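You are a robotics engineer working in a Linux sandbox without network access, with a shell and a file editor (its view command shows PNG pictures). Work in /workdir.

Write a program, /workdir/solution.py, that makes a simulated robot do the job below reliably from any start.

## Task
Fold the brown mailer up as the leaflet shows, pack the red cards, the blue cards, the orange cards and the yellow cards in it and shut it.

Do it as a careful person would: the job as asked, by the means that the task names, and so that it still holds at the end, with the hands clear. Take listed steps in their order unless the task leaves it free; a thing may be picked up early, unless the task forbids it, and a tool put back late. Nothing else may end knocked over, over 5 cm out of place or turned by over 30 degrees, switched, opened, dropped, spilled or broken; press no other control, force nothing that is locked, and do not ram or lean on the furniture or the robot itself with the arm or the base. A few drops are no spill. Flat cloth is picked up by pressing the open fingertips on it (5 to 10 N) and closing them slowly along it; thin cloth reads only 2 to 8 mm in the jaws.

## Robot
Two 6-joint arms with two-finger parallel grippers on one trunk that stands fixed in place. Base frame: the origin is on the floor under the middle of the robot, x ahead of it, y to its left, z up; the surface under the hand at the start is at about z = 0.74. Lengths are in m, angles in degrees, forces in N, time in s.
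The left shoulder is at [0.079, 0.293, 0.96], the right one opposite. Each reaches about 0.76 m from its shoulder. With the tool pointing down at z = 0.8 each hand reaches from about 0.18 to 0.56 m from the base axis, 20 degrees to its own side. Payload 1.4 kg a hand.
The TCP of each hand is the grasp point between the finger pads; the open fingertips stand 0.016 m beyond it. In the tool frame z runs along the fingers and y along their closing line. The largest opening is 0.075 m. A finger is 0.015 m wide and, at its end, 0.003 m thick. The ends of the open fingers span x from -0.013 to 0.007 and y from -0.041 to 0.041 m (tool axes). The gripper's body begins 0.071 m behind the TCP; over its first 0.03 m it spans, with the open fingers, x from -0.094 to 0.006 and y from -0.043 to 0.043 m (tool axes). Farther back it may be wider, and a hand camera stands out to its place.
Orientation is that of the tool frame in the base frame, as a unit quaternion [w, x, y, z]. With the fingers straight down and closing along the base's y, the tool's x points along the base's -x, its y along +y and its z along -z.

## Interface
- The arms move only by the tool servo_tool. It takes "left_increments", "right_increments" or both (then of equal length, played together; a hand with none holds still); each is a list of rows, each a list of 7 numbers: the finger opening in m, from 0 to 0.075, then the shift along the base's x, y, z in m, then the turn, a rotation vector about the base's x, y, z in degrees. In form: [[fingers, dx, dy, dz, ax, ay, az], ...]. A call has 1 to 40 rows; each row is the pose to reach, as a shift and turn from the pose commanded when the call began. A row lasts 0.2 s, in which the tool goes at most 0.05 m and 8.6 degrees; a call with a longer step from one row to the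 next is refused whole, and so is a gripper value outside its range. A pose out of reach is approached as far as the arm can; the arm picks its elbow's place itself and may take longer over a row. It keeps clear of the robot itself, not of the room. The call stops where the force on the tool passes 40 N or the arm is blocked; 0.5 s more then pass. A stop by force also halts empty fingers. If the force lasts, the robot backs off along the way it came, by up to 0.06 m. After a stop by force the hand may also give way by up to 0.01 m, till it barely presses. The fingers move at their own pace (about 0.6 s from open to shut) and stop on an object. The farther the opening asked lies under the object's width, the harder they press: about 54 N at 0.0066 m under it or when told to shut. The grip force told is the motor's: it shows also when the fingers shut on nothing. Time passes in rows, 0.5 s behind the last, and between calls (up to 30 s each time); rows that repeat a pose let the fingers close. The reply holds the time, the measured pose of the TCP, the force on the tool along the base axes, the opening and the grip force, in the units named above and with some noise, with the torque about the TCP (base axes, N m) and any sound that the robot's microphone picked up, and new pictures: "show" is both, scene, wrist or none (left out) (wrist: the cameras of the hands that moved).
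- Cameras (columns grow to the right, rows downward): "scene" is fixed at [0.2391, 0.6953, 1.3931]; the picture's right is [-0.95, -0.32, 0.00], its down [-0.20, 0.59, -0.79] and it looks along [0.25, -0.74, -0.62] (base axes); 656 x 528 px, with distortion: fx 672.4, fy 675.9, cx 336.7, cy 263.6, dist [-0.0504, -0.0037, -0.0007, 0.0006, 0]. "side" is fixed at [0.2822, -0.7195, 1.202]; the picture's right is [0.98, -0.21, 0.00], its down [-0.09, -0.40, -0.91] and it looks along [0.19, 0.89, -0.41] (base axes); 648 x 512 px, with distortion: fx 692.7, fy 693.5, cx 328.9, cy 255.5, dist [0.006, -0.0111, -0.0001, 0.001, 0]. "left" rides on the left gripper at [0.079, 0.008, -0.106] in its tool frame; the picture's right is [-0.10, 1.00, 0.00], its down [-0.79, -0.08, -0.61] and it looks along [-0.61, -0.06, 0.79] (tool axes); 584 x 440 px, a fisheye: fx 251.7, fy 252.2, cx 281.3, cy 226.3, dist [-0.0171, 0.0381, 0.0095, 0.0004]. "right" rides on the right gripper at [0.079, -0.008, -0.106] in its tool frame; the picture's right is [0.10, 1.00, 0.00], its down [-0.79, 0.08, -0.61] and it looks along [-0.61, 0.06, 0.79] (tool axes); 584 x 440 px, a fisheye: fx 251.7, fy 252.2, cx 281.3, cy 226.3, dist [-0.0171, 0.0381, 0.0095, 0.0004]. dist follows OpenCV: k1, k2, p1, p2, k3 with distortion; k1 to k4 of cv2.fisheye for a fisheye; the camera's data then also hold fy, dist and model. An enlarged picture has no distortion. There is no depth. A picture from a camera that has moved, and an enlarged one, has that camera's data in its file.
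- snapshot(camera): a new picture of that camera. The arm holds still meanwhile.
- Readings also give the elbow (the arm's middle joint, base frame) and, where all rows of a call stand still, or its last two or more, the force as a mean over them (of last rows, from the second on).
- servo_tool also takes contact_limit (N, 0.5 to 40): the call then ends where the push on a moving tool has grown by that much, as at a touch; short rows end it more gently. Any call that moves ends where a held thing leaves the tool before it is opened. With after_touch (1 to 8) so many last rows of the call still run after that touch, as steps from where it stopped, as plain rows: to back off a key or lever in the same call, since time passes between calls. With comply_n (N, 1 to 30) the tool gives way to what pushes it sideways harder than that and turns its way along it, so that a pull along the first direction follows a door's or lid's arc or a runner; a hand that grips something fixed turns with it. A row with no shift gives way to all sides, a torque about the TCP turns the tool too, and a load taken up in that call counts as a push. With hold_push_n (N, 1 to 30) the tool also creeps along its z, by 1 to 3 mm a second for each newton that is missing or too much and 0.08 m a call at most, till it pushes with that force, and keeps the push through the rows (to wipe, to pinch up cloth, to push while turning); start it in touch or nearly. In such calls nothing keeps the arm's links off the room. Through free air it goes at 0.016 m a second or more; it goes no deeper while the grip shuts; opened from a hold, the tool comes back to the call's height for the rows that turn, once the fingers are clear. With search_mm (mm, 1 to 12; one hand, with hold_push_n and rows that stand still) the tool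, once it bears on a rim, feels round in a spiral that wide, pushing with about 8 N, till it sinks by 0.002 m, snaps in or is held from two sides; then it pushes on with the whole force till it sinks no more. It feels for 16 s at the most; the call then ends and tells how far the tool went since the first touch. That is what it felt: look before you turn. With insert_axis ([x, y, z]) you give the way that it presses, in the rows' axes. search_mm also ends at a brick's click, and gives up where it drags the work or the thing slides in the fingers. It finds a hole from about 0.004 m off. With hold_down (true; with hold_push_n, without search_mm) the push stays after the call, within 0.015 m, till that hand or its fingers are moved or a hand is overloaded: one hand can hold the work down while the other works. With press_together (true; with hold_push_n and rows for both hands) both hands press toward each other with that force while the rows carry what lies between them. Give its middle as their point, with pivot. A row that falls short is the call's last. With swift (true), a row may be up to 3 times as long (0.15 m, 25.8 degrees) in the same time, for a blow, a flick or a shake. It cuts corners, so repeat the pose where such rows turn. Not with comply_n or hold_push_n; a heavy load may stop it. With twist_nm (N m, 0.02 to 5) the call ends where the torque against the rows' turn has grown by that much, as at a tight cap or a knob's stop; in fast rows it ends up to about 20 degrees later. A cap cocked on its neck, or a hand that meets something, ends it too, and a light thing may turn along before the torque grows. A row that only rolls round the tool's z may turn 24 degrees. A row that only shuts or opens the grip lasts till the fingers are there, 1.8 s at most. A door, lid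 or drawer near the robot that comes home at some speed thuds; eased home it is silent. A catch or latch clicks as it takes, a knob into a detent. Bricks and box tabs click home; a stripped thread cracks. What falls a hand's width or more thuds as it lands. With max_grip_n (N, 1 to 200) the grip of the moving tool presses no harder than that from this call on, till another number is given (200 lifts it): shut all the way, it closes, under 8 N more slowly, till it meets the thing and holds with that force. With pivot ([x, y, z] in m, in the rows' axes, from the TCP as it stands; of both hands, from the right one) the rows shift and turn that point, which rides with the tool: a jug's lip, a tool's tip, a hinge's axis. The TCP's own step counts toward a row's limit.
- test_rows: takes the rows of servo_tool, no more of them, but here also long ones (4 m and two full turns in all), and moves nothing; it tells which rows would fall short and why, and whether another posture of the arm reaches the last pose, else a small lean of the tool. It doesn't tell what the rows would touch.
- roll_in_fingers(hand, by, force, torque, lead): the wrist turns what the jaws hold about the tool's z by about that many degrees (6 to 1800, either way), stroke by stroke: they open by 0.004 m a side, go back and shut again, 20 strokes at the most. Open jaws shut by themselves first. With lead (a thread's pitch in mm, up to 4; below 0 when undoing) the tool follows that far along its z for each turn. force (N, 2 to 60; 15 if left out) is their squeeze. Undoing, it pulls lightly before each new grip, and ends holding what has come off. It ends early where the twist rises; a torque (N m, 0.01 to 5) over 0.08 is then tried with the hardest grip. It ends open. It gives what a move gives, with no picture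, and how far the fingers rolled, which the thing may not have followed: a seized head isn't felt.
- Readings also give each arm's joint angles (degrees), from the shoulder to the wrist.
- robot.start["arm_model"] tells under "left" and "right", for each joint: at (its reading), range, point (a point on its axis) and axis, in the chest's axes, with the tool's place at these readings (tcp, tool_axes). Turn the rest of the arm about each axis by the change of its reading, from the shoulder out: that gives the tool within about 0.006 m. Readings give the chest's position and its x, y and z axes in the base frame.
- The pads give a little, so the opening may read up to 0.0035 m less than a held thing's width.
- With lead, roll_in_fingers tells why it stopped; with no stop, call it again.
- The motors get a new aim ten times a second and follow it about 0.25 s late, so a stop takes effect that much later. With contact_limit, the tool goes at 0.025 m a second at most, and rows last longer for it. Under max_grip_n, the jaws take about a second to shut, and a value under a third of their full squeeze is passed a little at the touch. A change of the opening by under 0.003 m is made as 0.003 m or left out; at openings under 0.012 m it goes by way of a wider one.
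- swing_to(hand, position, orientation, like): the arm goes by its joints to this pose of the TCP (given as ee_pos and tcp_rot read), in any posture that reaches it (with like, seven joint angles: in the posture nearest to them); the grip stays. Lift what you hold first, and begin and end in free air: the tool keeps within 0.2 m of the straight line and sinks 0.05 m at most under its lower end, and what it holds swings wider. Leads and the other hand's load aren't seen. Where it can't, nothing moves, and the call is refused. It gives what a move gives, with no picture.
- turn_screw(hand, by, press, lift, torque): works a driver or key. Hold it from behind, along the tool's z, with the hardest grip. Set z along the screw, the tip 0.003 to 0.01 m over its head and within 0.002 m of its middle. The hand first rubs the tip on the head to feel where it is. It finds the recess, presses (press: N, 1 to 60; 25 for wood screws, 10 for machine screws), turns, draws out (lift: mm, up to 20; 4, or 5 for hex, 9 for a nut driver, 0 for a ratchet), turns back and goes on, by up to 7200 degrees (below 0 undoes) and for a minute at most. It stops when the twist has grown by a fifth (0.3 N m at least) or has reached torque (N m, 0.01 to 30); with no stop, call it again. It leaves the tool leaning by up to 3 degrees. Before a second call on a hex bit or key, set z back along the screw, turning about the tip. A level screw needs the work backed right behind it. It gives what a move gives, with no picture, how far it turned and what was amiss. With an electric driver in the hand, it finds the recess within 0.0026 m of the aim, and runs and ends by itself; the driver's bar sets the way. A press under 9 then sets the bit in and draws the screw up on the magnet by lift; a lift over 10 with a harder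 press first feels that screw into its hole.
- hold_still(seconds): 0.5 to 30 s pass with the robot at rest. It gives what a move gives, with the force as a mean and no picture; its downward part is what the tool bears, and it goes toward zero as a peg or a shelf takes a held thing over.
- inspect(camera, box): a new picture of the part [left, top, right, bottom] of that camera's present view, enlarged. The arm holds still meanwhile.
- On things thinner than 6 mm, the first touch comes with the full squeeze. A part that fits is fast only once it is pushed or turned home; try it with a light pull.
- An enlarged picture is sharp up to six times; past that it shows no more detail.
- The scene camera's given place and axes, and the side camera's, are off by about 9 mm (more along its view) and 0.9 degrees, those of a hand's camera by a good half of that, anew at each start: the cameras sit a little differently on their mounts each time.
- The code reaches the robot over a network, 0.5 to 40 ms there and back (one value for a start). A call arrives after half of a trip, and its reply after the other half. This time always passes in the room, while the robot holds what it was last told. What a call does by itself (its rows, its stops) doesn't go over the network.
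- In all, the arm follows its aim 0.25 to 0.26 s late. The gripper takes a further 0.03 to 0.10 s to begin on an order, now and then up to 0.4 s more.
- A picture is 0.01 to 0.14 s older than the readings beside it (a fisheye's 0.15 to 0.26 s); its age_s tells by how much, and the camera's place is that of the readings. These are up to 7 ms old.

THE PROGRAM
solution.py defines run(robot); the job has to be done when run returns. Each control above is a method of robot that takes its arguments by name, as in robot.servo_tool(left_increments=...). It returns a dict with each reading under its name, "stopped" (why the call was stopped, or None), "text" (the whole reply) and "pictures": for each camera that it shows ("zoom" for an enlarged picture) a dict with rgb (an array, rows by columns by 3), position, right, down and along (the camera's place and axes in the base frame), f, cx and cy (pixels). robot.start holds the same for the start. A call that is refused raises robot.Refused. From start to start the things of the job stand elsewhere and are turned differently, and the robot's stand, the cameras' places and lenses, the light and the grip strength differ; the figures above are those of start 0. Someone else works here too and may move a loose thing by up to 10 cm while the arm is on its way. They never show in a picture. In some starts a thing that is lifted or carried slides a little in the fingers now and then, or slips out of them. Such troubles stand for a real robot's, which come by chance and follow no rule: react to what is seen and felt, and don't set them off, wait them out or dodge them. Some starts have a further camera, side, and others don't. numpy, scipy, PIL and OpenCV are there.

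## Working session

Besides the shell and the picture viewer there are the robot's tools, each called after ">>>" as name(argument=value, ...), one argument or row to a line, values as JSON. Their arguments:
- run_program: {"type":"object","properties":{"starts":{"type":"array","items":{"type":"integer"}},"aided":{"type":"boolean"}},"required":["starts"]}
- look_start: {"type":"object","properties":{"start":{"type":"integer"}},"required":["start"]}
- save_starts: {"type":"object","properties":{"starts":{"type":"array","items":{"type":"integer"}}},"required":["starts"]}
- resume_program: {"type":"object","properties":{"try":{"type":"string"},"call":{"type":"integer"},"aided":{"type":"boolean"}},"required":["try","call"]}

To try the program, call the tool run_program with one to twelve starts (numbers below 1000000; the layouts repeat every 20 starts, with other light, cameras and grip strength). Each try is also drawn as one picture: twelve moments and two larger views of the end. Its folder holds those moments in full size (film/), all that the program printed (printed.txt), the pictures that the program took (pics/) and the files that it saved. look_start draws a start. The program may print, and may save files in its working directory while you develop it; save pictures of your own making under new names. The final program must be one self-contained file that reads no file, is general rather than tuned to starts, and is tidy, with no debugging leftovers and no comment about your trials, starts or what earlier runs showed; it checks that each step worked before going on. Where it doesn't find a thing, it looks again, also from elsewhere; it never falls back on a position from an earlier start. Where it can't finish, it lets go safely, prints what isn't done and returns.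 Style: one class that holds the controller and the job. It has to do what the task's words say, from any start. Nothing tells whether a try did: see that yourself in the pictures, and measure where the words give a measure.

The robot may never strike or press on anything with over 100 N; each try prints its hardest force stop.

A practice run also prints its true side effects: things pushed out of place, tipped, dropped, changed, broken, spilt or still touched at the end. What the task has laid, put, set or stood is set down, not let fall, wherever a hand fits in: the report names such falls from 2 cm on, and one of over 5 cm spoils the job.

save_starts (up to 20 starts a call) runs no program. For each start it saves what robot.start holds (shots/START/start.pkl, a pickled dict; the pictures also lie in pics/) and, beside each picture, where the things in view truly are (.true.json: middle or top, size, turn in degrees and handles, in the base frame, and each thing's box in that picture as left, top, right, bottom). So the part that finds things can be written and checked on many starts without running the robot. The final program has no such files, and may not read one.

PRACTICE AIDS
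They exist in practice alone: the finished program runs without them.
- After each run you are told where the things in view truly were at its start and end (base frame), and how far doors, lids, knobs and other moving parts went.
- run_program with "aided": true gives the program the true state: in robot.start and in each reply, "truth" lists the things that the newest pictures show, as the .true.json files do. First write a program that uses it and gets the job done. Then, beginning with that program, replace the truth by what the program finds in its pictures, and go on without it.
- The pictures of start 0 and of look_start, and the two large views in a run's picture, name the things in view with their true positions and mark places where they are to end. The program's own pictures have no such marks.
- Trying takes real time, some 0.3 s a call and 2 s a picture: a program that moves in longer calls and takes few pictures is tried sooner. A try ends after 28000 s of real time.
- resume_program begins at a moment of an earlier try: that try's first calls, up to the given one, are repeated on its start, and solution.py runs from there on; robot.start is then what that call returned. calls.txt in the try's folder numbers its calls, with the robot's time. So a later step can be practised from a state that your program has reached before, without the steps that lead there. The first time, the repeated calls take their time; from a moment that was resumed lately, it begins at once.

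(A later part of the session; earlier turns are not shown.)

```bash
cd /workdir && cat src/25_pack.py; sed -n 1,200p src/30_fold.py
```

```text
    # ---- Packs ----

    def obstacles(self, but):
        """Maps of how high things stand within reach of a finger and of the hand's bulk, without one pack."""
        things = panel_corners(self.box, self.angles) + [pack_corners(T) for colour, T in self.packs.items() if colour != but]
        heights = np.max([self.ground] + [footprint([P]) * (P[:, 2].max() - TABLE) for P in things], 0)
        return [TABLE + cv2.dilate(heights, cv2.getStructuringElement(cv2.MORPH_ELLIPSE, (n, n))) for n in (3, 13)]

    def passable(self, s, ways, obstacles):
        """Whether the arm can go through the way points with its hand clear of things."""
        poses = [blend(a.pose, b.pose, t) for a, b in zip([self.goal[s]] + ways, ways) for t in (1 / 3, 2 / 3, 1)]
        fingers = finger_points(ways[-1].grip)[::3]
        for T in poses[::-1]:
            F, B = apply(T, fingers), apply(T, BULK[:, :3])
            if (F[:, 2] < on_map(obstacles[0], F)).any() or (B[:, 2] - BULK[:, 3] < on_map(obstacles[1], B) + 5).any():
                return False
        q, (low, high) = self.joints(s), self.arm[s]['range'].T
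        for T in poses:
            q, reached = self.solve(s, T, q)
            if not reached or (np.minimum(q - low, high - q) < JOINT_MARGIN).any():
                return False
        return True

    def side_of(self, T):
        return LEFT if T[1, 3] > self.station[1, 3] else RIGHT

    def grasp(self, s, T, tilt, grip=59.0):
        """The way point with the fingers astride a pack, leaning along it."""
        R = T[:3, :3] @ lean(s, 0, tilt)
        return Way(pose(R, apply(T, 3 * W) - R @ (TIP - 6 * W)), grip, np.zeros(3))

    def reach(self, s, T, tilt):
        grasp = self.grasp(s, T, tilt)
        return self.route(s, self.shifted(grasp, 26 * W), 150) + [grasp]

    def grasps(self, T, tilts, obstacles):
        """The hands, the pack's poses (it is the same after half a turn) and the tilts that would do."""
        for s in (self.side_of(T), -self.side_of(T)):
            for tilt in tilts:
                for held in sorted((T, nudged(T, 180 * np.r_[0, 0, 0, W])), key=lambda T: -T[0, 0] + s * T[1, 0]):
                    if self.passable(s, self.reach(s, held, tilt), obstacles):
                        yield s, held, tilt

    def busy(self):
        """Where the blank and the hands need the table while the mailer is folded."""
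        x, y = self.near[:2, 3]
        zones = (200, 468, -228, 228), (360, 420, -262, 262), (200, 515, -158, 158), (200, x + 325, -155, 0), (200, 800, -120, 120)
        sweep = [P for t in np.linspace(0, 1, 5) for P in panel_corners(blend(self.box, self.station, t), self.angles)]
        return footprint([[(a, y + b) for a in zone[:2] for b in zone[2:]] for zone in zones] + sweep) > 0

    def spots(self, s, taken, toward):
        """Poses for a pack on the free table: near a point, and turned so that the hand can lean outward."""
        free = grown(self.table, -4) & ~grown(taken | (self.ground > 0), 6) & (GRID[..., 0] > 360)
        outline = PACK * [(x, y, 0) for x in np.linspace(-1, 1, 7) for y in np.linspace(-1, 1, 5)]
        places, found = GRID[::2, ::2][free[::2, ::2]] + PACK[2] * W, []
        for swing in range(-30, 91, 15):
            R = turn(W, -s * swing)
            fit = places[on_map(free, places[:, None] + outline @ R.T).all(1)]
            cost = np.linalg.norm(fit[:, :2] - toward, axis=1) + 0.3 * abs(swing) + np.maximum(0, fit[:, 0] - 580 + abs(swing))
            found += [(cost[i], pose(R, fit[i])) for i in np.argsort(cost)[:150:6]]
        return [P for _, P in sorted(found, key=lambda spot: spot[0])]

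    def pick(self, colour, s, held, tilt):
        """Tells whether the pack was still there and is now in the fingers."""
        self.make_room(s)
        *ways, above, _ = self.reach(s, held, tilt)
        self.move({s: ways + [self.raised(above, 62)]}, speed=160, rest=1)
        if not self.find_packs([self.view(s)], [colour], 40):
            return False
        T = self.packs[colour]
        T = T if T[:3, 0] @ held[:3, 0] > 0 else nudged(T, 180 * np.r_[0, 0, 0, W])
        self.note('pick', colour, s, tilt, (T - held)[:2, 3])
        grasp, moved = self.grasp(s, T, tilt), np.linalg.norm(apply(T, 30 * U) - apply(held, 30 * U)) > 12
        if moved and not self.passable(s, [self.shifted(grasp, 18 * W), grasp], self.obstacles(colour)):
            return False
        self.move({s: self.shifted(grasp, 18 * W)}, speed=80, rest=1)
        self.settle(s)
        self.move({s: grasp}, speed=50, rest=1)
        self.move({s: grasp._replace(grip=0)}, speed=400, rest=6, max_grip_n=12)
        if not self.holds_pack(s):
            self.let_go(s)
            return False
        self.move({s: self.shifted(self.goal[s], 26 * W)}, speed=60)
        return True

    def holds_pack(self, s):
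        self.note('opening', self.opening(s))
        return 38 < self.opening(s) < 52

    def set_down(self, s, carry, down):
        """Carries a pack through the way points, and lays it down unless it has left the fingers."""
        self.move({s: carry}, speed=100, rest=1)
        if self.holds_pack(s):
            self.settle(s)
            self.move({s: down + [self.shifted(down[-1], push=-1.5 * W)]}, speed=40, rest=1)
        self.let_go(s)

    def let_go(self, s):
        free = self.shifted(self.goal[s], grip=52)
        self.move({s: free}, speed=400, rest=3, max_grip_n=200)
        self.move({s: free._replace(pose=free.pose @ pose(np.eye(3), -70 * W))}, speed=70)

    def shift_pack(self, colour, taken, toward):
        """Moves a pack off the taken part of the table, toward a point. Tells whether there was a way."""
        obstacles = self.obstacles(colour)
        taken = taken | covered([T for name, T in self.packs.items() if name != colour], 8)
        grasps = list(islice(self.grasps(self.packs[colour], TILTS, obstacles), 3))
        for s, held, tilt in grasps:
            reach = self.reach(s, held, tilt)
            for spot in self.spots(s, taken, toward):
                down = self.grasp(s, spot, tilt)
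                if self.passable(s, reach + [reach[-2], self.shifted(down, 26 * W), down], obstacles):
                    self.note('shift', colour, held[:2, 3], spot[:2, 3], np.degrees(rotvec(spot[:3, :3])[2]))
                    if self.pick(colour, s, held, tilt):
                        self.set_down(s, [self.shifted(down, rise * W, 0) for rise in (26, 10)], [down._replace(grip=0)])
                        self.packs[colour] = spot
                    return True
        return not grasps and self.drag_pack(colour, obstacles)

    def drag_pack(self, colour, obstacles):
        """Draws a pack that no hand can grasp into the open with a fingertip. Tells whether there was a way."""
        def distance(P):
            return np.linalg.norm(P[:2, 3] - self.handy(s))

        T = self.packs[colour]
        s, here, inland = self.side_of(T), covered([T], 8), grown(self.table, -12)
        goals = [nudged(T, [*far * turn(W, a)[0], 0, 0, 0]) for far in range(30, 210, 25) for a in range(0, 360, 10)]
        for goal in sorted(goals, key=distance)[:120]:
            track = footprint([np.r_[pack_corners(T), pack_corners(goal)]]) > here
            if (obstacles[0][track] > TABLE).any() or not inland[covered([goal])].all():
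                continue
            if distance(goal) > distance(T) - 40 and not any(self.grasps(goal, TILTS, obstacles)):
                continue
            for tilt in DRAG_TILTS:
                R = lean(s, *tilt)
                on, there = (Way(pose(R, apply(P, PACK[2] * W) - R @ TIP), 0, np.zeros(3)) for P in (T, goal))
                reach = self.route(s, self.shifted(on, 10 * W), 150)
                if self.passable(s, reach + [self.shifted(there, 10 * W)], obstacles):
                    self.note('drag', colour, T[:2, 3], goal[:2, 3], tilt)
                    pull = 3 * unit((goal - T)[:3, 3]) - 6 * W
                    self.make_room(s)
                    self.move({s: reach}, speed=160)
                    self.move({s: [on, on._replace(push=-6 * W), on._replace(push=pull), there._replace(push=pull), there, there, self.shifted(there, 30 * W)]}, speed=50)
                    self.packs[colour] = goal
                    return True
        return False

    def handy(self, s):
        """Where a hand picks up best."""
        return 430, self.station[1, 3] + s * 200

    def lying_on(self, taken):
        """The packs that lie on a part of the table, the farthest first."""
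        found = [colour for colour, T in self.packs.items() if (covered([T]) & grown(taken, -4)).any()]
        return sorted(found, key=lambda colour: -self.packs[colour][0, 3])

    def evict(self, taken, but=()):
        """Moves one of the packs off a part of the table. Tells whether there was a way."""
        return any(self.shift_pack(colour, taken, self.packs[colour][:2, 3]) for colour in self.lying_on(taken) if colour not in but)

    def clear_table(self):
        """Moves the packs that lie in the way of the folding; where there is no room, first their neighbours."""
        for _ in range(10):
            busy = self.busy()
            crowding = self.lying_on(busy)
            movable = (self.packs[colour] for colour in crowding if any(self.grasps(self.packs[colour], TILTS, self.obstacles(colour))))
            wanted = (spot for T in movable for spot in self.spots(self.side_of(T), busy, T[:2, 3])[:40])
            if not (self.evict(busy) or any(self.evict(busy | covered([spot], 10), crowding) for spot in wanted)):
                self.note('left crowding', list(crowding)) if crowding else 0
                return
            self.look()

    def look_inside(self):
        """Finds the packs in the box from above it."""
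        s = LEFT if self.box[1, 3] > 0 else RIGHT
        self.make_room(s)
        self.move({s: self.route(s, self.way((-95, 0, 215), lean(s, 0, 16, 25), 75, self.mount[s][:3, 3]), 115)}, rest=1)
        view, floor = self.view(s), footprint(panel_corners(self.box, {})[:1]) > 0
        self.log('inside', ([(view.picture, view.eye, view.play)], self.box, dict(self.angles), ()))
        for colour in COLOURS:
            T = None if MOCK else find_pack([view], colour, floor)
            if T is not None and on_map(floor, T[:3, 3]):
                self.packed[colour] = inv(self.box) @ T
                self.packs.pop(colour, None)
        self.note('inside', *[(c, T[:2, 3].round().tolist(), round(np.degrees(np.arctan(-T[0, 0] / T[1, 0])))) for c, T in self.packed.items()])

    def pack(self, colour):
        """Lays a pack in its quarter of the box. The hand leans away from the nearer wall to keep its fingers off it."""
        u, roll = (30, -16) if COLOURS.index(colour) < 2 else (-26, 11)
        side = (LEFT, RIGHT)[COLOURS.index(colour) % 2]
        for s, held, tilt in self.grasps(self.packs[colour], PACKING_TILTS, self.obstacles(colour)):
            def at(u, v, rise, roll=roll):
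                T = pose(turn(V, roll) @ turn(W, -s * 90), [u, v, HALF + PACK[2] * cos(roll) + PACK[1] * sin(abs(roll)) + rise])
                return self.grasp(s, self.box @ T, tilt, 0)

            if self.pick(colour, s, held, tilt):
                carry = [at(0, s * 200, 26, 0), at(0, s * 160, 66, 0), at(u / 2, side * 41, 66), at(u, side * 41, 24)]
                self.set_down(s, carry, [at(u, side * 41, 4), at(u, side * 34.5, 0)])
                self.look_inside()
                if MOCK: self.packed[colour] = self.packs.pop(colour)
            return True
        return False

    # ---- Holding ----

    def place(self, way):
        return apply(inv(self.box) @ way.pose, TIP)

    def raised(self, way, height):
        """The way point lifted to a height, and drawn in where the arm is stretched."""
        return self.shifted(way, max(0, height - self.place(way)[2]) * (W - np.clip(way.pose[0, 3] / 150 - 3.2, 0, 0.7) * U))

    def route(self, s, way, height, wide=None):
        """Way points that rise to a height, go round the mailer that wide, and come down to the way point."""
        ways = [self.raised(self.goal[s], height), self.raised(way, height)]
        if wide:
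            ways[1:1] = [self.shifted(w, max(0, wide - s * self.place(w)[1]) * s * V) for w in ways]
        return ways + [way]

    def hold_down(self, s, spot, R, span=0, slant=20, force=20.0):
        way = self.way([*spot, HALF], R, span, CORNER)
        self.move({s: self.route(s, self.shifted(way, 16 * W - slant * U), 75) + [self.shifted(way, 9 * W)]})
        self.press(s, way, force)

    def press(self, s, way, force):
        """Presses down with a force, or with less where the arm's reading of it nears the limit."""
        self.move({s: [way, self.shifted(way, push=-16 * W)]}, speed=60)
        reading = np.linalg.norm(self.reading[HAND[s] + '_wrist_force'])
        self.note('press', reading) if reading > 22 else 0
        self.move({s: self.shifted(way, push=-min(force, 16 + max(0, 31 - reading)) * W)}, speed=60)

    def lift_off(self, s, slant=12):
        here = self.shifted(self.goal[s])
        self.move({s: [here, here, self.shifted(here, 12 * W)]}, speed=80)
        above = self.shifted(here, 75 * W - slant * U)
        self.move({s: [self.shifted(here, 18 * W - slant * U), above, self.shifted(above, max(0, 130 - s * self.place(here)[1]) * s * V)]})

    def park(self, *hands, ahead=0):
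        """Takes hands up beside the mailer, where their cameras see all of it."""
        x, y = np.clip(self.box[:2, 3], (300, -60), (400, 70))
        ways = {}
        for s in hands:
            R = lean(s, 0, 25, 50 + ahead / 2)
            ways[s] = self.route(s, Way(pose(R, [x - 20 + ahead, y + s * 165, TABLE + 150] - R @ TIP), 75, np.zeros(3)), 150)
        self.move(ways, speed=160, rest=1)

    # ---- Creasing ----

    def pinch_up(self, s, edge, inward, R, length, force, angle):
        """Raises a flat panel with one hand: one fingertip presses on the card beyond the crease while
        the other squeezes the panel's edge and rolls it up. Tells whether the edge stayed on the pad."""
        across = V * np.sign(inward @ R[:, 1])
        foot = edge + (length + 74) / 2 * inward + HALF * W

        def at(a, grip, push=0.0):
            reach = foot - edge - length * ((1 - cos(a)) * inward + sin(a) * W) + HALF * W
            span = 75 if grip == 75 else np.linalg.norm(reach)
            roll = rot(np.cross(W, inward) * np.arctan2(-reach[2], reach @ inward))
            way = self.way(foot, roll @ R, grip, CORNER + across * span / 2, -push * W)
            return way._replace(at=CORNER + across * span / 5)

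        self.move({s: self.route(s, self.shifted(at(0, 75), 10 * W), 75)})
        self.settle(s)
        self.move({s: [at(0, 75), at(0, 75, force)]}, speed=50, rest=1)
        self.move({s: at(0, 20, force)}, speed=400, rest=7, max_grip_n=0.55 * force)
        first = self.opening(s)
        if first > length:
            self.move({s: [at(a, 20, force) for a in np.linspace(0, angle, 5)[1:]]}, speed=18, rest=2)
        held = first > length and self.opening(s) > length - 6
        self.note('pinch', first, self.opening(s), self.tip(s, CORNER - across * self.opening(s) / 2)[2])
        self.move({s: self.goal[s]._replace(grip=75)}, speed=400, rest=3, max_grip_n=200)
        loose = self.shifted(self.goal[s])
        self.move({s: [loose, self.shifted(loose, 12 * W - 6 * inward), self.shifted(at(8, 75), 40 * W - 8 * inward)]}, speed=80)
        return held

    def bend(self, s, panel, at, first, most, limit=14.0, by_side=True, by_edge=0, braced=False):
        """Folds a crease with the way points at(angle), where the finger lies over the panel's side edge
        or its far edge. The arm is soft, so at each step it pushes as hard as it was pushed back at
        the last, square to the contact so as not to slip. Up to the angle `by_edge` the pad bears on
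        the bare edge, and leads by force rather than by place. Where the work is `braced`, the hand
        that holds it pushes against the other. Gives the angle reached."""
        axis, reached, force, hold = PANELS[panel].axis, first, 0.0, self.goal[-s]
        self.move({s: at(first)}, speed=60)
        for _ in range(30):
            step, extra = (5, 1.2) if reached < by_edge else (np.clip((most - reached) / 3, 5, 12), 0)
            angle = reached + step
            way, T = at(angle), panel_poses({**self.angles, panel: angle})[panel]
            normal, outward = T[:3, 2], T[:3, :3] @ np.cross(W, axis)
            edge = outward if by_side else T[:3, :3] @ axis
            finger = unit(np.cross(np.cross(edge, self.box[:3, :3].T @ way.pose[:3, 2]), edge))
            push = unit(normal - 0.1 * outward - 0.8 * min(0, normal @ finger) * finger)
            ways = {s: self.shifted(way, push=(force + extra) * push)}
            if braced:
                ways[-s] = hold._replace(push=hold.push - ways[s].push * (0.7, 0.7, 0))
            self.move(ways, speed=70)
            lever = (apply(inv(T), self.place(way)) - PANELS[panel].point) @ np.cross(W, axis)
            lag = (self.place(way) - self.tip(s)) @ push / (push @ normal)
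            reached, force = max(reached, angle - np.degrees(lag / max(lever, 35))), max(0, self.load(s) @ push)
            self.angles[panel] = max(first, 0.654 * reached - 8)
            self.trace(panel, reached, force, T[:3, :3].T @ (self.tip(s) - self.place(way)))
            if reached > most - 3 or force > limit:
                break
        return reached

    def set_crease(self, s, panel, at, first, most, rest, away, **options):
        """Folds a crease, holds it so that it springs back less, and takes the finger away."""
        hold = self.goal[-s]
        most = self.bend(s, panel, at, first, most, **options)
        self.move({s: self.goal[s]._replace(push=0.75 * self.goal[s].push), -s: hold._replace(push=(hold.push + self.goal[-s].push) / 2)})
        self.peek('pressed', at=(100, 0, 20))
        self.dwell(30)
        back = [at(a) for a in np.linspace(max(most, rest), rest, 7)]
        self.move({s: back + [self.shifted(back[-1], away)], -s: hold}, speed=80)

    def fold_over(self, s, panel, crease, length, R, hold, most):
        """Gets a pad behind a panel's raised edge and folds the panel over while the other hand holds:
        first by its edge, then by its face."""
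        inward, first = np.cross(PANELS[panel].axis, W), max(12, self.angles[panel] - 15)
        pad, slope = TIP - V * 20 * np.sign(inward @ R[:, 1]), np.degrees(np.arcsin(inward @ R[:, 2]))

        def at(a):
            along, normal = sin(a) * W - cos(a) * inward, -sin(a) * inward - cos(a) * W
            bite = 14 * (sin(slope) * inward - cos(slope) * W if a < 90 - slope else -along)
            place = crease + length * along + HALF * normal + bite
            return self.way(place + max(0, 2 - place[2]) * W, R, 40, pad)

        self.move({s: self.route(s, self.shifted(at(first), 25 * W - 18 * inward), 45) + [self.shifted(at(first), 4 * W - 10 * inward)]}, speed=90)
        self.hold_down(-s, *hold)
        self.move({s: self.shifted(at(first), -6 * inward)}, speed=60)
        self.set_crease(s, panel, at, first, most, 60, 48 * W - 8 * inward, by_side=False, by_edge=40, braced=True)
        self.lift_off(-s)

    def dwell(self, seconds):
        """Card that is held folded springs back less."""
        for _ in range(round(seconds / 30)):
            self.reading = self.robot.hold_still(seconds=30)

    def make_room(self, s):
        """Takes the other hand out to its own side."""
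        other = self.goal[-s]
        rise, shift = max(0, 85 - self.place(other)[2]) * W, max(0, 190 + s * self.place(other)[1]) * -s * V
        self.move({-s: [self.shifted(other, rise), self.shifted(other, rise + shift)]})

    def lift_panel(self, name, least, s, edge, inward, R, length, force, angle=40):
        """Gets a flat panel's edge off the table, so that a finger finds room under it."""
        def attempt(_):
            self.arrange()
            self.make_room(s)
            held = self.pinch_up(s, edge, inward, R, length, force, angle - max(0, self.angles.get(name, 0)))
            self.angles[name] = 12 if held else 3
            self.look(name)

        self.insist(lambda: self.angles.get(name, 0) > least, attempt, 'a panel does not come off the table', 5)

    def crease_wing(self, s, most):
        name = 'wing', s
        self.lift_panel(name, 6, s, np.array([200, s * 130, 0]), -s * V, lean(s, 0, 33), 48, 20, 36)
        self.fold_over(s, name, np.array([200, s * 82, 0]), 48, lean(s, 20, 33), ((185, -s * 26), lean(-s, 22, 25)), most)
        self.look(name)

    def lift_side(self, s):
        self.lift_panel(('inner', s), 8.5, s, np.array([0, s * 213.2, 0]), -s * V, lean(s, 0, 15), 59, 20, 45)

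    def crease_front_wall(self, s, most):
        self.lift_panel('front', 6, s, np.array([-121.7, s * 40, 0]), U, lean(s, 0, 20, 90), 57.7, 26)
        self.fold_over(s, 'front', np.array([-64, s * 22, 0]), 57.7, lean(s, -18, 38, 90), ((23, -s * 30), lean(-s, -2, 36, 90), 0, 0, 25), most)
        self.angles.update({('front ear', s): -20, ('front ear', -s): -20})
        self.look('front', ('front ear', s), ('front ear', -s))

    def slide(self, target):
        """Draws the blank over the table with a fingertip on each side wall, or on the base where that is raised."""
        def spot(s, box, height=0.0, push=(0, 0, 0)):
            R, u, v = lean(s, 0, 4, 80), np.clip(285 - apply(self.box, s * 135 * V)[0], 10, 50), 135
            if self.angles.get(('outer', s), 0) > 20:
                R, u, v = box[:3, :3] @ lean(s, 0, 28, 84), -14, 34
            return Way(pose(R, apply(box, (u, s * v, HALF + height)) - R @ TIP), 0, np.array(push, float))

        press = -12 * W
        self.move({s: self.route(s, spot(s, self.box, 9), 75) for s in HAND})
        self.move({s: [spot(s, self.box), spot(s, self.box, 0, press)] for s in HAND}, speed=40, rest=1)
        drag = {s: press + 6 * unit((spot(s, target).pose - spot(s, self.box).pose)[:3, 3] + 1e-6) for s in HAND}
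        self.move({s: [spot(s, blend(self.box, target, t), 0, drag[s]) for t in np.linspace(0, 1, 5)] for s in HAND}, speed=60, rest=1)
        self.move({s: [spot(s, target, 0, press), spot(s, target), spot(s, target, 75)] for s in HAND}, speed=80)
        self.box = target

    def sweep(self, panel, angle, spot, R, gap=0.0, grip=0.0, finger=(1, -1)):
        """The way point behind a panel whose crease is at that angle."""
        return self.against({**self.angles, panel: angle}, panel, spot, R, grip, finger, gap)

    def above_table(self, way, height=1.5):
        low = apply(inv(self.box) @ way.pose, finger_points(way.grip))[:, 2].min()
        return way._replace(pose=self.shifted(way, max(0, height - HALF - low) * W).pose)

    def wing_grip(self, s, grip=0.0, back=0.0, pitch=0.0, rise=0.0, force=0.0):
        """The way point astride an upright wing, for the back wall's angle and the lid's pitch; the force bends the wall."""
        lid = panel_poses({'back': back, 'lid': pitch - back})['lid']
        way = self.way(apply(lid, (148, s * (82 + 15 * cos(self.angles['wing', s])), 19.5 + rise)), lid[:3, :3] @ lean(s), grip, np.zeros(3), force * (cos(back) * W - sin(back) * U))
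        return way._replace(at=apply(inv(way.pose) @ self.box @ lid, (105, s * (82 - 35 * sin(back)), 0)))

    def crease_flap(self, s, most):
        """One hand lifts a flat lid by its wing, so that the other gets a finger under the flap."""
        def at(a, gap=0.0):
            spot = np.interp(a, [25, 90], [285, 280]), s * np.interp(a, [15, 50, 150], [60, 57, 52])
```

```bash
cd /workdir && sed -n 200,620p src/30_fold.py
```

```text
            spot = np.interp(a, [25, 90], [285, 280]), s * np.interp(a, [15, 50, 150], [60, 57, 52])
            R, grip = lean(s, np.interp(a, [50, 130], [62, 45]), 18), np.interp(a, [100, 140], [40, 0])
            return self.above_table(self.sweep('flap', a, spot, R, gap, grip, (s,)))

        first = max(15, self.angles.get('flap', 0))
        start = at(first, gap=1)
        self.move({s: self.route(s, self.shifted(start, 22 * s * V + 5 * W), 75, 130)})
        if self.angles.get('flap', 0) < 15:
            self.move({-s: self.route(-s, self.wing_grip(-s, 40, rise=58), 62) + [self.wing_grip(-s, 40)]})
            self.move({-s: self.wing_grip(-s)}, speed=60, rest=4)
            self.move({-s: self.wing_grip(-s, pitch=2.5, rise=15)}, speed=60, rest=1)
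            self.peek('lifted', at=(200, 0, 20))
            self.move({s: start}, speed=50, rest=1)
            self.peek('under', at=(200, 0, 20))
            self.move({-s: [self.wing_grip(-s, grip, pitch=2, rise=9) for grip in (0, 30)]}, speed=60, rest=2)
            self.peek('freed', at=(200, 0, 20))
            self.move({-s: self.wing_grip(-s, 30, rise=62)})
        self.hold_down(-s, (197, s * 15), lean(-s, 28, 28), slant=0, force=24)
        self.peek('held', at=(200, 0, 20))
        self.set_crease(s, 'flap', at, first, most, 45, 50 * s * V + 50 * W, braced=True)
        self.lift_off(-s)
        self.look('flap')

    def crease_back_wall(self, s, most):
        """Takes the lid by a wing and carries it over the base, nearly level: that folds the back wall
        forward and the lid back, out of the hands' way. Then draws the blank to the station."""
        at = partial(self.wing_grip, s)
        R, first = lean(-s, 12, 34, 90), self.angles.get('back', 0)
        pitch = first + self.angles.get('lid', 0)
        self.move({s: self.route(s, at(40, first, pitch, 58), 62) + [at(40, first, pitch)]})
        self.hold_down(-s, (-22, -s * 21), R, slant=0, force=26)
        self.move({s: at(0, first, pitch)}, speed=60, rest=4)
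        self.note('wing grip', self.opening(s))
        arc = np.linspace(first, most, 10)[1:]
        force = np.interp(arc, [30, 70], [9.5, 7.3])
        self.move({s: [at(0, a, a / 12, 0, f) for a, f in zip(arc, force)],
                   -s: [self.shifted(self.goal[-s], push=0.85 * f * sin(a) * U - 26 * W) for a, f in zip(arc, force)]}, speed=60, rest=2)
        self.peek('z')
        self.dwell(30)
        self.move({s: [at(0, a, 12) for a in np.linspace(most, 92, 5)], -s: self.shifted(self.goal[-s], push=-18 * W)}, speed=60, rest=2)
        self.lift_off(-s, slant=0)
        self.make_room(s)
        self.angles.update(back=88, lid=-75)
        self.box = self.far
        self.move({s: at(0, 92, 12)}, speed=70, rest=2)
        self.move({s: at(30, 92, 12)}, speed=100, rest=2)
        self.move({s: at(30, 92, 12, 55)})
        self.angles.update({'back': 75, 'lid': -70, ('back ear', s): -10, ('back ear', -s): -10})
        self.look('back', 'lid', ('back ear', s), ('back ear', -s))

    def crease_ear(self, s, end, most):
        """Folds an ear in past the right angle; `end` is 1 at the back and -1 at the front."""
        name = ('back ear' if end > 0 else 'front ear', s)

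        def at(a, gap=0.0):
            R = lean(s, 52, 32) if end > 0 else lean(s, np.interp(a, [100, 140], [-12, 0]), 38, 90)
            higher = max(0, 76 - self.angles['back']) / 2 if end > 0 and a < 10 else 0
            return self.above_table(self.sweep(name, a, (end * 87 + higher, s * 135), R, gap), 5)

        first = self.angles.get(name, 0)
        start = at(first, gap=13)
        self.hold_base(-s)
        self.move({s: self.route(s, self.shifted(start, 30 * s * V + 25 * W), 85, 175) + [start]})
        self.set_crease(s, name, at, first, most, 65, 45 * s * V + 25 * W, limit=6)
        self.lift_off(-s, slant=0)
        self.look(name, name[0].split()[0], 'lid')

    def hold_base(self, s):
        self.hold_down(s, (-14, s * 34), lean(s, 0, 28, 84), slant=0, force=18)

    def hold_ear(self, s):
        """Takes a back ear and presses it onto the base, which sets the back wall upright."""
        ear, first = ('back ear', s), self.angles['back']

        def at(a, grip=0.0, down=0.0):
            place = apply(panel_poses({**self.angles, 'back': a})[ear], (92, s * 130, 0))
            return self.way(place, turn(V, 90 - a) @ lean(s, 0, 32, 90 - self.angles[ear]), grip, TIP, -down * W)

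        self.move({s: self.route(s, self.shifted(at(first, 36), 42 * W), 90)})
        self.settle(s)
        self.move({s: at(first, 36)}, speed=80)
        self.move({s: at(first)}, speed=60, rest=3)
        self.move({s: [at(a, 0, 5) for a in np.linspace(first, 90, 4)] + [at(90, 0, 16)]}, speed=50)
        self.angles['back'] = 90
        self.note('ear grip', self.opening(s))

    def stand_front(self, s):
        """Nudges the front wall upright, or its ear would prop up the side wall's top."""
        at = partial(self.sweep, 'front', spot=(-107, s * 28), R=lean(s, -10, 36, 90))
        start = at(self.angles['front'], gap=10)
        self.move({s: self.route(s, start, 85)})
        self.move({s: self.shifted(at(94), push=1.2 * U)}, speed=50)
        self.dwell(30)
        self.peek('front', half=130, at=(-30, 0, 40))
        self.move({s: start}, speed=50)
        self.angles['front'] = 88

    def on_wall(self, s, down):
        """The way point with the upper finger pressing on a side wall's top, and the lower one beside the wall."""
        pad = TIP - s * V * 21
        return self.way((32, s * 77, 54), lean(s, 61, 9), 42, pad, -down * (W + 0.06 * s * V))._replace(at=pad - 12 * W)

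    def show(self, s, tag):
        self.note(self.tip(s, TIP - s * V * self.opening(s) / 2), self.load(s), self.tip(-s, TIP - s * V * self.opening(-s) / 2), self.opening(-s), self.heard)
        self.peek(None, half=130, at=(0, s * 40, 50), cams=CFG.get('cams', ('scene', 'side')))
        self.tell(tag, s)

    def raise_side(self, s):
        """Swings a side wall up against the ears and bends its top over them. Tells whether the finger ends on that top."""
        outer, top, inner = (('outer', s), ('top', s), ('inner', s))
        first, curl, skew = self.angles.get(outer, 0), self.angles.get(top, 0) + self.angles[inner], 0 if self.locked else 0.2

        def behind(angle, over=0.0, inward=0.0, down=0.0):
            R, grip = lean(s, np.interp(angle, [0, 20, 80], [32, 44, 59]), 8), np.interp(angle, [60, 90], [0, 48])
            if curl < 70:
                spot = np.interp(angle, [30, 90], [0, 30]), s * np.interp(angle, [0, 30, 70], [206, 194, 170])
                way = self.against({outer: angle, top: over, inner: curl + min(angle, 5)}, inner, spot, R, grip, (-s,))
            else:
                way = self.against({outer: angle}, outer, (30, s * (141 - over / 4)), R, min(42, 3 * max(0, over - 6)), (-s,))
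            return self.shifted(self.above_table(way, 2), push=inward * (skew * U - s * V) - down * W)

        ready = self.shifted(behind(first), (12 + first / 3) * s * V)
        self.move({s: self.route(s, self.shifted(ready, 6 * s * V + 6 * W), 85, 200) + [ready]})
        self.settle(s)
        self.bend(s, outer, lambda a: behind(a, min(a, 6)), first, 84, 8, by_side=False)
        self.show(s, 'risen')
        stages = (15, 7, 4), (30, 6, 9), (50, 3 if curl < 70 else 6, 11), (70, 1 if curl < 70 else 5, 12)
        self.move({s: [behind(90, *stage) for stage in stages] + [self.on_wall(s, 12)]}, speed=40, rest=1)
        self.show(s, 'over')
        _, v, w = self.tip(s, TIP - s * V * 21)
        on_top = s * v < 84 and w > 43 or MOCK
        self.angles.update({outer: 50, top: 50, inner: 65} if on_top else {outer: 45})
        return on_top

    def latch_side(self, s):
        """The far hand leaves its hold and pinches the side wall flat; the near hand presses the tabs
        into their slots. Tells whether they clicked."""
        def astride(v, w, down=0.0, gap=0.0):
            grip = 94.8 - v + gap
            return self.way((-16, s * v, w), lean(s, 0, 34), grip, TIP - s * V * grip / 2, -down * W)

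        loose, self.heard = self.shifted(self.goal[-s]), []
        free = loose._replace(grip=30) if self.place(loose)[2] > 10 else loose
        rise = (85 - self.place(loose)[2]) * W
        self.move({-s: [loose, loose, free, free, self.shifted(free, 15 * W), self.shifted(free, rise), astride(20, 85, gap=-30), astride(62, 76, gap=10)]}, speed=80)
        self.show(s, 'above')
        self.settle(-s)
        self.move({-s: [astride(62, 50, 2, 8), astride(63, 38, 6, 3), astride(65, 24, 4, 1), astride(68, 9, 3, 1)],
                   s: [self.on_wall(s, down) for down in (12, 12, 8, 4)]}, speed=40, rest=1)
        for down in (9, 15, 21):
            if self.tip(-s)[2] > 16:
                self.show(s, 'stuck')
                self.move({-s: astride(66, 9, down, 2)}, speed=40, rest=2)
        self.show(s, 'down')
        self.move({-s: [astride(68, 9, 3, 1), astride(76, 8, 1), astride(85.8, 8)], s: self.on_wall(s, 1)}, speed=30)
        for rest in (3, 10):
            for force, grip in ((3, 0), (16, 0), (20, 12), (25, 12), (29, 12)):
                self.move({s: self.on_wall(s, force), -s: self.goal[-s]._replace(grip=grip)}, speed=60, rest=rest)
                self.show(s, 'press %d' % force)
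                if len(self.heard) > 1 or self.opening(-s) < 5 or CFG.get('fail', 0) and force == 16 and CFG.pop('fail'):
                    return bool(self.heard)
        return bool(self.heard)

    def build_side(self, s):
        self.arrange()
        if self.angles.get(('outer', s), 0) < 20:
            self.crease_ears([s], 76)
        if self.locked:
            self.hold_base(-s)
        else:
            self.hold_ear(-s)
            self.stand_front(s)
            self.look('front', hands=[s])
        if not self.raise_side(s):
            raise Stopped('a side wall did not come up')
        latched = self.latch_side(s) or MOCK
        free = self.shifted(self.goal[-s], grip=30 if latched else 60)
        self.move({-s: free, s: self.on_wall(s, 6)}, speed=100, rest=3, max_grip_n=200)
        self.move({-s: [self.shifted(free, 70 * W - 16 * U), self.shifted(free, 75 * W - 16 * U - 120 * s * V)]}, speed=80)
        loose = self.on_wall(s, 0)
        self.move({s: [loose, loose, self.shifted(loose, 9 * W + 8 * s * V), self.shifted(loose, 25 * W + 70 * s * V)]}, speed=80)
        walls = 'front', 'back', *((name, s) for name in ('outer', 'top', 'inner', 'front ear', 'back ear'))
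        if latched:
            self.locked.update(dict.fromkeys(walls, 90))
            self.angles.update(self.locked)
        self.look(*(name for name in walls if name not in self.locked), 'lid')

    def wall_grip(self, s, ahead, grip, rise=0.0, down=0.0):
        return self.way((-27 - rise / 4, s * 90, 42 + rise), lean(s, 0, ahead), grip, TIP, -down * W)

    def carry_box(self, s, station):
        self.move({s: self.route(s, self.wall_grip(s, 25, 30, 35), 85) + [self.wall_grip(s, 25, 30)]})
        self.move({s: self.wall_grip(s, 25, 0)}, speed=80, rest=3)
        self.box = station
        self.move({s: self.wall_grip(s, 25, 0)}, speed=60, rest=2)
        self.move({s: self.wall_grip(s, 25, 30)}, speed=80, rest=2)

    def lid_push(self, s, a, gap=0.0):
        spot = np.interp(a, [-30, 10], [208, 225]), s * np.interp(a, [-20, 30], [62, 30])
        return self.sweep('lid', a, spot, lean(s, np.interp(a, [0, 30, 70], [58, 50, 35]), 12), gap)

    def raise_lid(self, s, most=28):
        """One hand holds a side wall while the other swings the lid up and past upright."""
        first = self.angles['lid']
        start, free, held = self.lid_push(s, first, gap=8), self.wall_grip(-s, 52, 30), self.wall_grip(-s, 52, 0)
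        self.move({-s: free, s: self.route(s, self.shifted(start, 50 * s * V), 85, 170) + [start]})
        self.move({-s: [held, held, self.shifted(held, push=-8 * W)]}, speed=80, rest=2)
        self.bend(s, 'lid', partial(self.lid_push, s), first, most, 6)
        self.peek('raised', half=150, at=(0, 0, 80))
        self.move({s: [self.lid_push(s, most), self.lid_push(s, -10)]}, speed=80)
        self.move({-s: [held, free, free, self.shifted(free, 26 * W - 24 * U), self.shifted(free, 34 * W - 24 * U - 60 * s * V)]}, speed=80)
        self.angles['lid'] = 3

    def hold_wall(self, s, force=24):
        way = self.way((5, s * 91, 59.8), lean(s, 32, 10), 0, CORNER + s * 2.5 * V)
        self.move({s: [self.shifted(way, 20 * W + 50 * s * V), self.shifted(way, 7 * W)]}, speed=80, rest=1)
        self.settle(s)
        self.press(s, way, force)

    def bend_lid(self, s, most=76):
        self.set_crease(s, 'lid', partial(self.lid_push, s), 0, most, 22, 50 * W + 60 * s * V, limit=6)

    def ridge_grip(self, s, lid, flap, grip, out):
        """The way point with one fingertip on the lid and the other on the flap, astride their crease."""
        poses = panel_poses({**self.angles, 'lid': lid, 'flap': flap})
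        (along, _, up), (down, _, front) = -poses['lid'][:3, :3].T, poses['flap'][:3, :3].T * [[1], [1], [-1]]
        R = lean(s, out, 28, 90)
        span = grip * R[:, 1] * np.sign(R[0, 1])
        behind, _ = np.linalg.lstsq(np.c_[along, -down], span + HALF * (front - up), rcond=None)[0]
        return self.way(apply(poses['lid'], (246.6, 0, 0)) + behind * along + HALF * up - span / 2, R, grip, CORNER)

    def follow(self, s, ways, most):
        """Goes through way points against a force: at each, the soft arm pushes as hard as it was pushed back."""
        for way in ways:
            for _ in range(4):
                push = self.load(s) * (1, 0, 1)
                self.move({s: self.shifted(way, push=push * most / max(most, np.linalg.norm(push)))}, speed=40)
                if np.linalg.norm((self.tip(s) - self.place(way))[::2]) < 4:
                    break

    def shut_lid(self, s, flap=112):
        def show(tag):
            self.note(self.tip(s) - self.place(self.goal[s]), self.load(s))
            self.peek(tag, half=130, at=(0, 0, 80))

        start = self.ridge_grip(s, self.angles['lid'], self.angles['flap'], 50, 5)
        self.move({s: self.route(s, self.shifted(start, 25 * W), 175)})
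        self.move({s: start}, speed=40)
        self.follow(s, [self.ridge_grip(s, *stage) for stage in ((45, 75, 47, 0), (50, 90, 45, -5), (54, 102, 43, -10), (57, flap, 42, -13))], 11)
        show('bent in')
        self.follow(s, [self.ridge_grip(s, a, flap, 42, -15) for a in (63, 68)], 11)
        show('at wall')
        self.follow(s, [self.ridge_grip(s, *stage) for stage in ((73, 106, 42, -15), (77, 98, 42, -13), (79, 88, 44, -9))], 11)
        show('entered')

        def on_lid(a, force, out=3):
            R = lean(s, out, 28, 90)
            lid = panel_poses({**self.angles, 'lid': a})['lid']
            return self.way(apply(lid, (209, 0, -HALF)), R, 60, CORNER + V * np.sign(R[0, 1]) * 30, force * lid[:3, 2])

        self.move({s: on_lid(80, 4, -5)}, speed=40, rest=2)
        show('let go')
        for force in (5, 9, 14):
            self.move({s: on_lid(90, force)}, speed=40, rest=3)
            show('press %d' % force)
        self.dwell(30)
        up = self.shifted(on_lid(90, 0), 80 * W + 20 * U)
        self.move({s: [on_lid(90, 0), up, self.shifted(up, 190 * s * V)]}, speed=60)
        self.angles.update(dict.fromkeys(('lid', 'flap', ('wing', LEFT), ('wing', RIGHT)), 90))
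        self.peek('shut', half=150, at=(0, 0, 80))

    # ---- The job ----

    def insist(self, done, attempt, failure, tries=4):
        for count in range(tries):
            if done():
                return
            try:
                attempt(count)
            except Stopped as stop:
                self.note('STOPPED', stop)
                self.back_off()
                self.look(*self.loose_creases())
        if not done():
            raise Setback(failure)

    def back_off(self):
        """Sets a held pack down, lets go, and draws the hands back along their fingers and up."""
        for s in HAND:
            if self.goal[s].grip == 0 and self.holds_pack(s):
                with suppress(Stopped):
                    self.move({s: self.shifted(self.goal[s], (4 - self.tip(s)[2]) * W)}, speed=25, contact_limit=6)
        for _ in range(3):
            loose = {s: Way(self.tool(s), min(75, self.opening(s) + 12), np.zeros(3)) for s in HAND}
            back = {s: way._replace(pose=way.pose @ pose(np.eye(3), -35 * W)) for s, way in loose.items()}
            with suppress(Stopped):
                self.move(loose, speed=80, rest=3, max_grip_n=200)
                self.move({s: [way, self.shifted(way, max(0, 120 - self.place(way)[2]) * W)] for s, way in back.items()}, speed=60)
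                return

    def at_station(self):
        off, (shift, angle) = inv(self.station) @ self.box, (36, 10) if self.locked else (14, 4)
        return np.linalg.norm(off[:2, 3]) < shift and off[0, 0] > cos(angle)

    def arrange(self):
        """Brings the mailer to its station, and clears the table round it while a side wall lies flat."""
        built = [s for s in HAND if ('outer', s) in self.locked]

        def attempt(_):
            if built:
                self.carry_box(built[0], self.station)
            else:
                self.slide(self.station)
            self.look()
            clear()

        def clear():
            if len(built) < 2:
                self.clear_table()

        clear()
        self.insist(self.at_station, attempt, 'the mailer does not slide into reach', 5)

    def crease(self, name, least, fold, most):
        """Folds a crease, farther each time, till it stays at the least angle."""
        def attempt(count):
            self.arrange()
            fold(most + 5 * count)

        self.insist(lambda: self.angles.get(name, 0) >= least, attempt, 'a crease does not stay folded')

    def crease_lid(self):
        self.crease(('wing', LEFT), 83, partial(self.crease_wing, LEFT), 155)
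        self.crease('flap', 58, partial(self.crease_flap, RIGHT), 108)
        self.crease(('wing', RIGHT), 83, partial(self.crease_wing, RIGHT), 155)

    def crease_walls(self):
        self.station = self.borne
        self.crease('back', 55, partial(self.crease_back_wall, LEFT), 144)
        self.station = self.far
        self.crease('front', 75, partial(self.crease_front_wall, RIGHT), 152)
        for s in HAND:
            self.lift_side(s)

    def crease_ears(self, sides=HAND, least=86):
        for s in sides:
            for end, name in ((-1, 'front ear'), (1, 'back ear')):
                self.crease((name, s), least, partial(self.crease_ear, s, end), 157)

    def build_sides(self, sides=(RIGHT, LEFT)):
        for s in sides:
            self.insist(lambda: ('outer', s) in self.locked, lambda _: self.build_side(s), 'a side wall does not latch')

    def pack_all(self):
        def attempt(colour, count):
            if colour not in self.packs or count % 4 == 3:
                self.packs.pop(colour, None)
                self.look_inside()
                self.park(*HAND)
                self.find_packs([view for *_, view in self.tour(LOOKOUTS[-2:])])
                return
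            self.arrange()
            T = self.packs[colour]
            handy, taken = self.handy(self.side_of(T)), grown(footprint(panel_corners(self.box, self.angles)), 50)
            approach = grown(footprint([[T[:2, 3], T[:2, 3] - (120, 0), handy]]), 45)
            if not (self.pack(colour) or self.shift_pack(colour, taken, handy) or self.evict(taken | approach, [colour])):
                raise Setback(f'no hand can get at the {colour} cards')
            self.look()

        for colour in COLOURS:
            self.insist(lambda: colour in self.packed, partial(attempt, colour), f'the {colour} cards are not in the mailer', 11)

    def close_box(self):
        def swing_up(_):
            self.carry_box(LEFT, self.station)
            self.raise_lid(RIGHT)
            self.look('lid')

        def shut(count):
            self.hold_wall(LEFT)
            self.look('lid', hands=[RIGHT])
            if self.angles['lid'] < 20:
                self.bend_lid(RIGHT)
                self.look('lid', 'flap', hands=[RIGHT])
            self.shut_lid(RIGHT)
            self.lift_off(LEFT, slant=0)
            self.dwell(30)
            self.look('lid')

        self.station = pose(turn(W, -22), self.far[:3, 3])
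        self.insist(lambda: self.angles['lid'] > -10 and self.at_station(), swing_up, 'the lid does not stay up')
        self.insist(lambda: self.angles['lid'] > 86, shut, 'the lid does not stay shut', 5)

    def fold_up(self):
        self.survey(self.calibrate())
        self.look()
        self.crease_lid()
        self.crease_walls()
        self.crease_ears()
        self.build_sides()

    def run(self):
        steps = {'folding the mailer up': self.fold_up, 'packing the cards': self.pack_all, 'shutting the mailer': self.close_box}
        for done, step in enumerate(steps.values()):
            try:
                step()
            except (Setback, self.robot.Refused) as reason:
                with suppress(self.robot.Refused):
                    self.back_off()
                print(f'Stopped: {reason}. Not done: {", ".join(list(steps)[done:])}.')
                return
        print('The mailer is folded up, packed and shut.')
```

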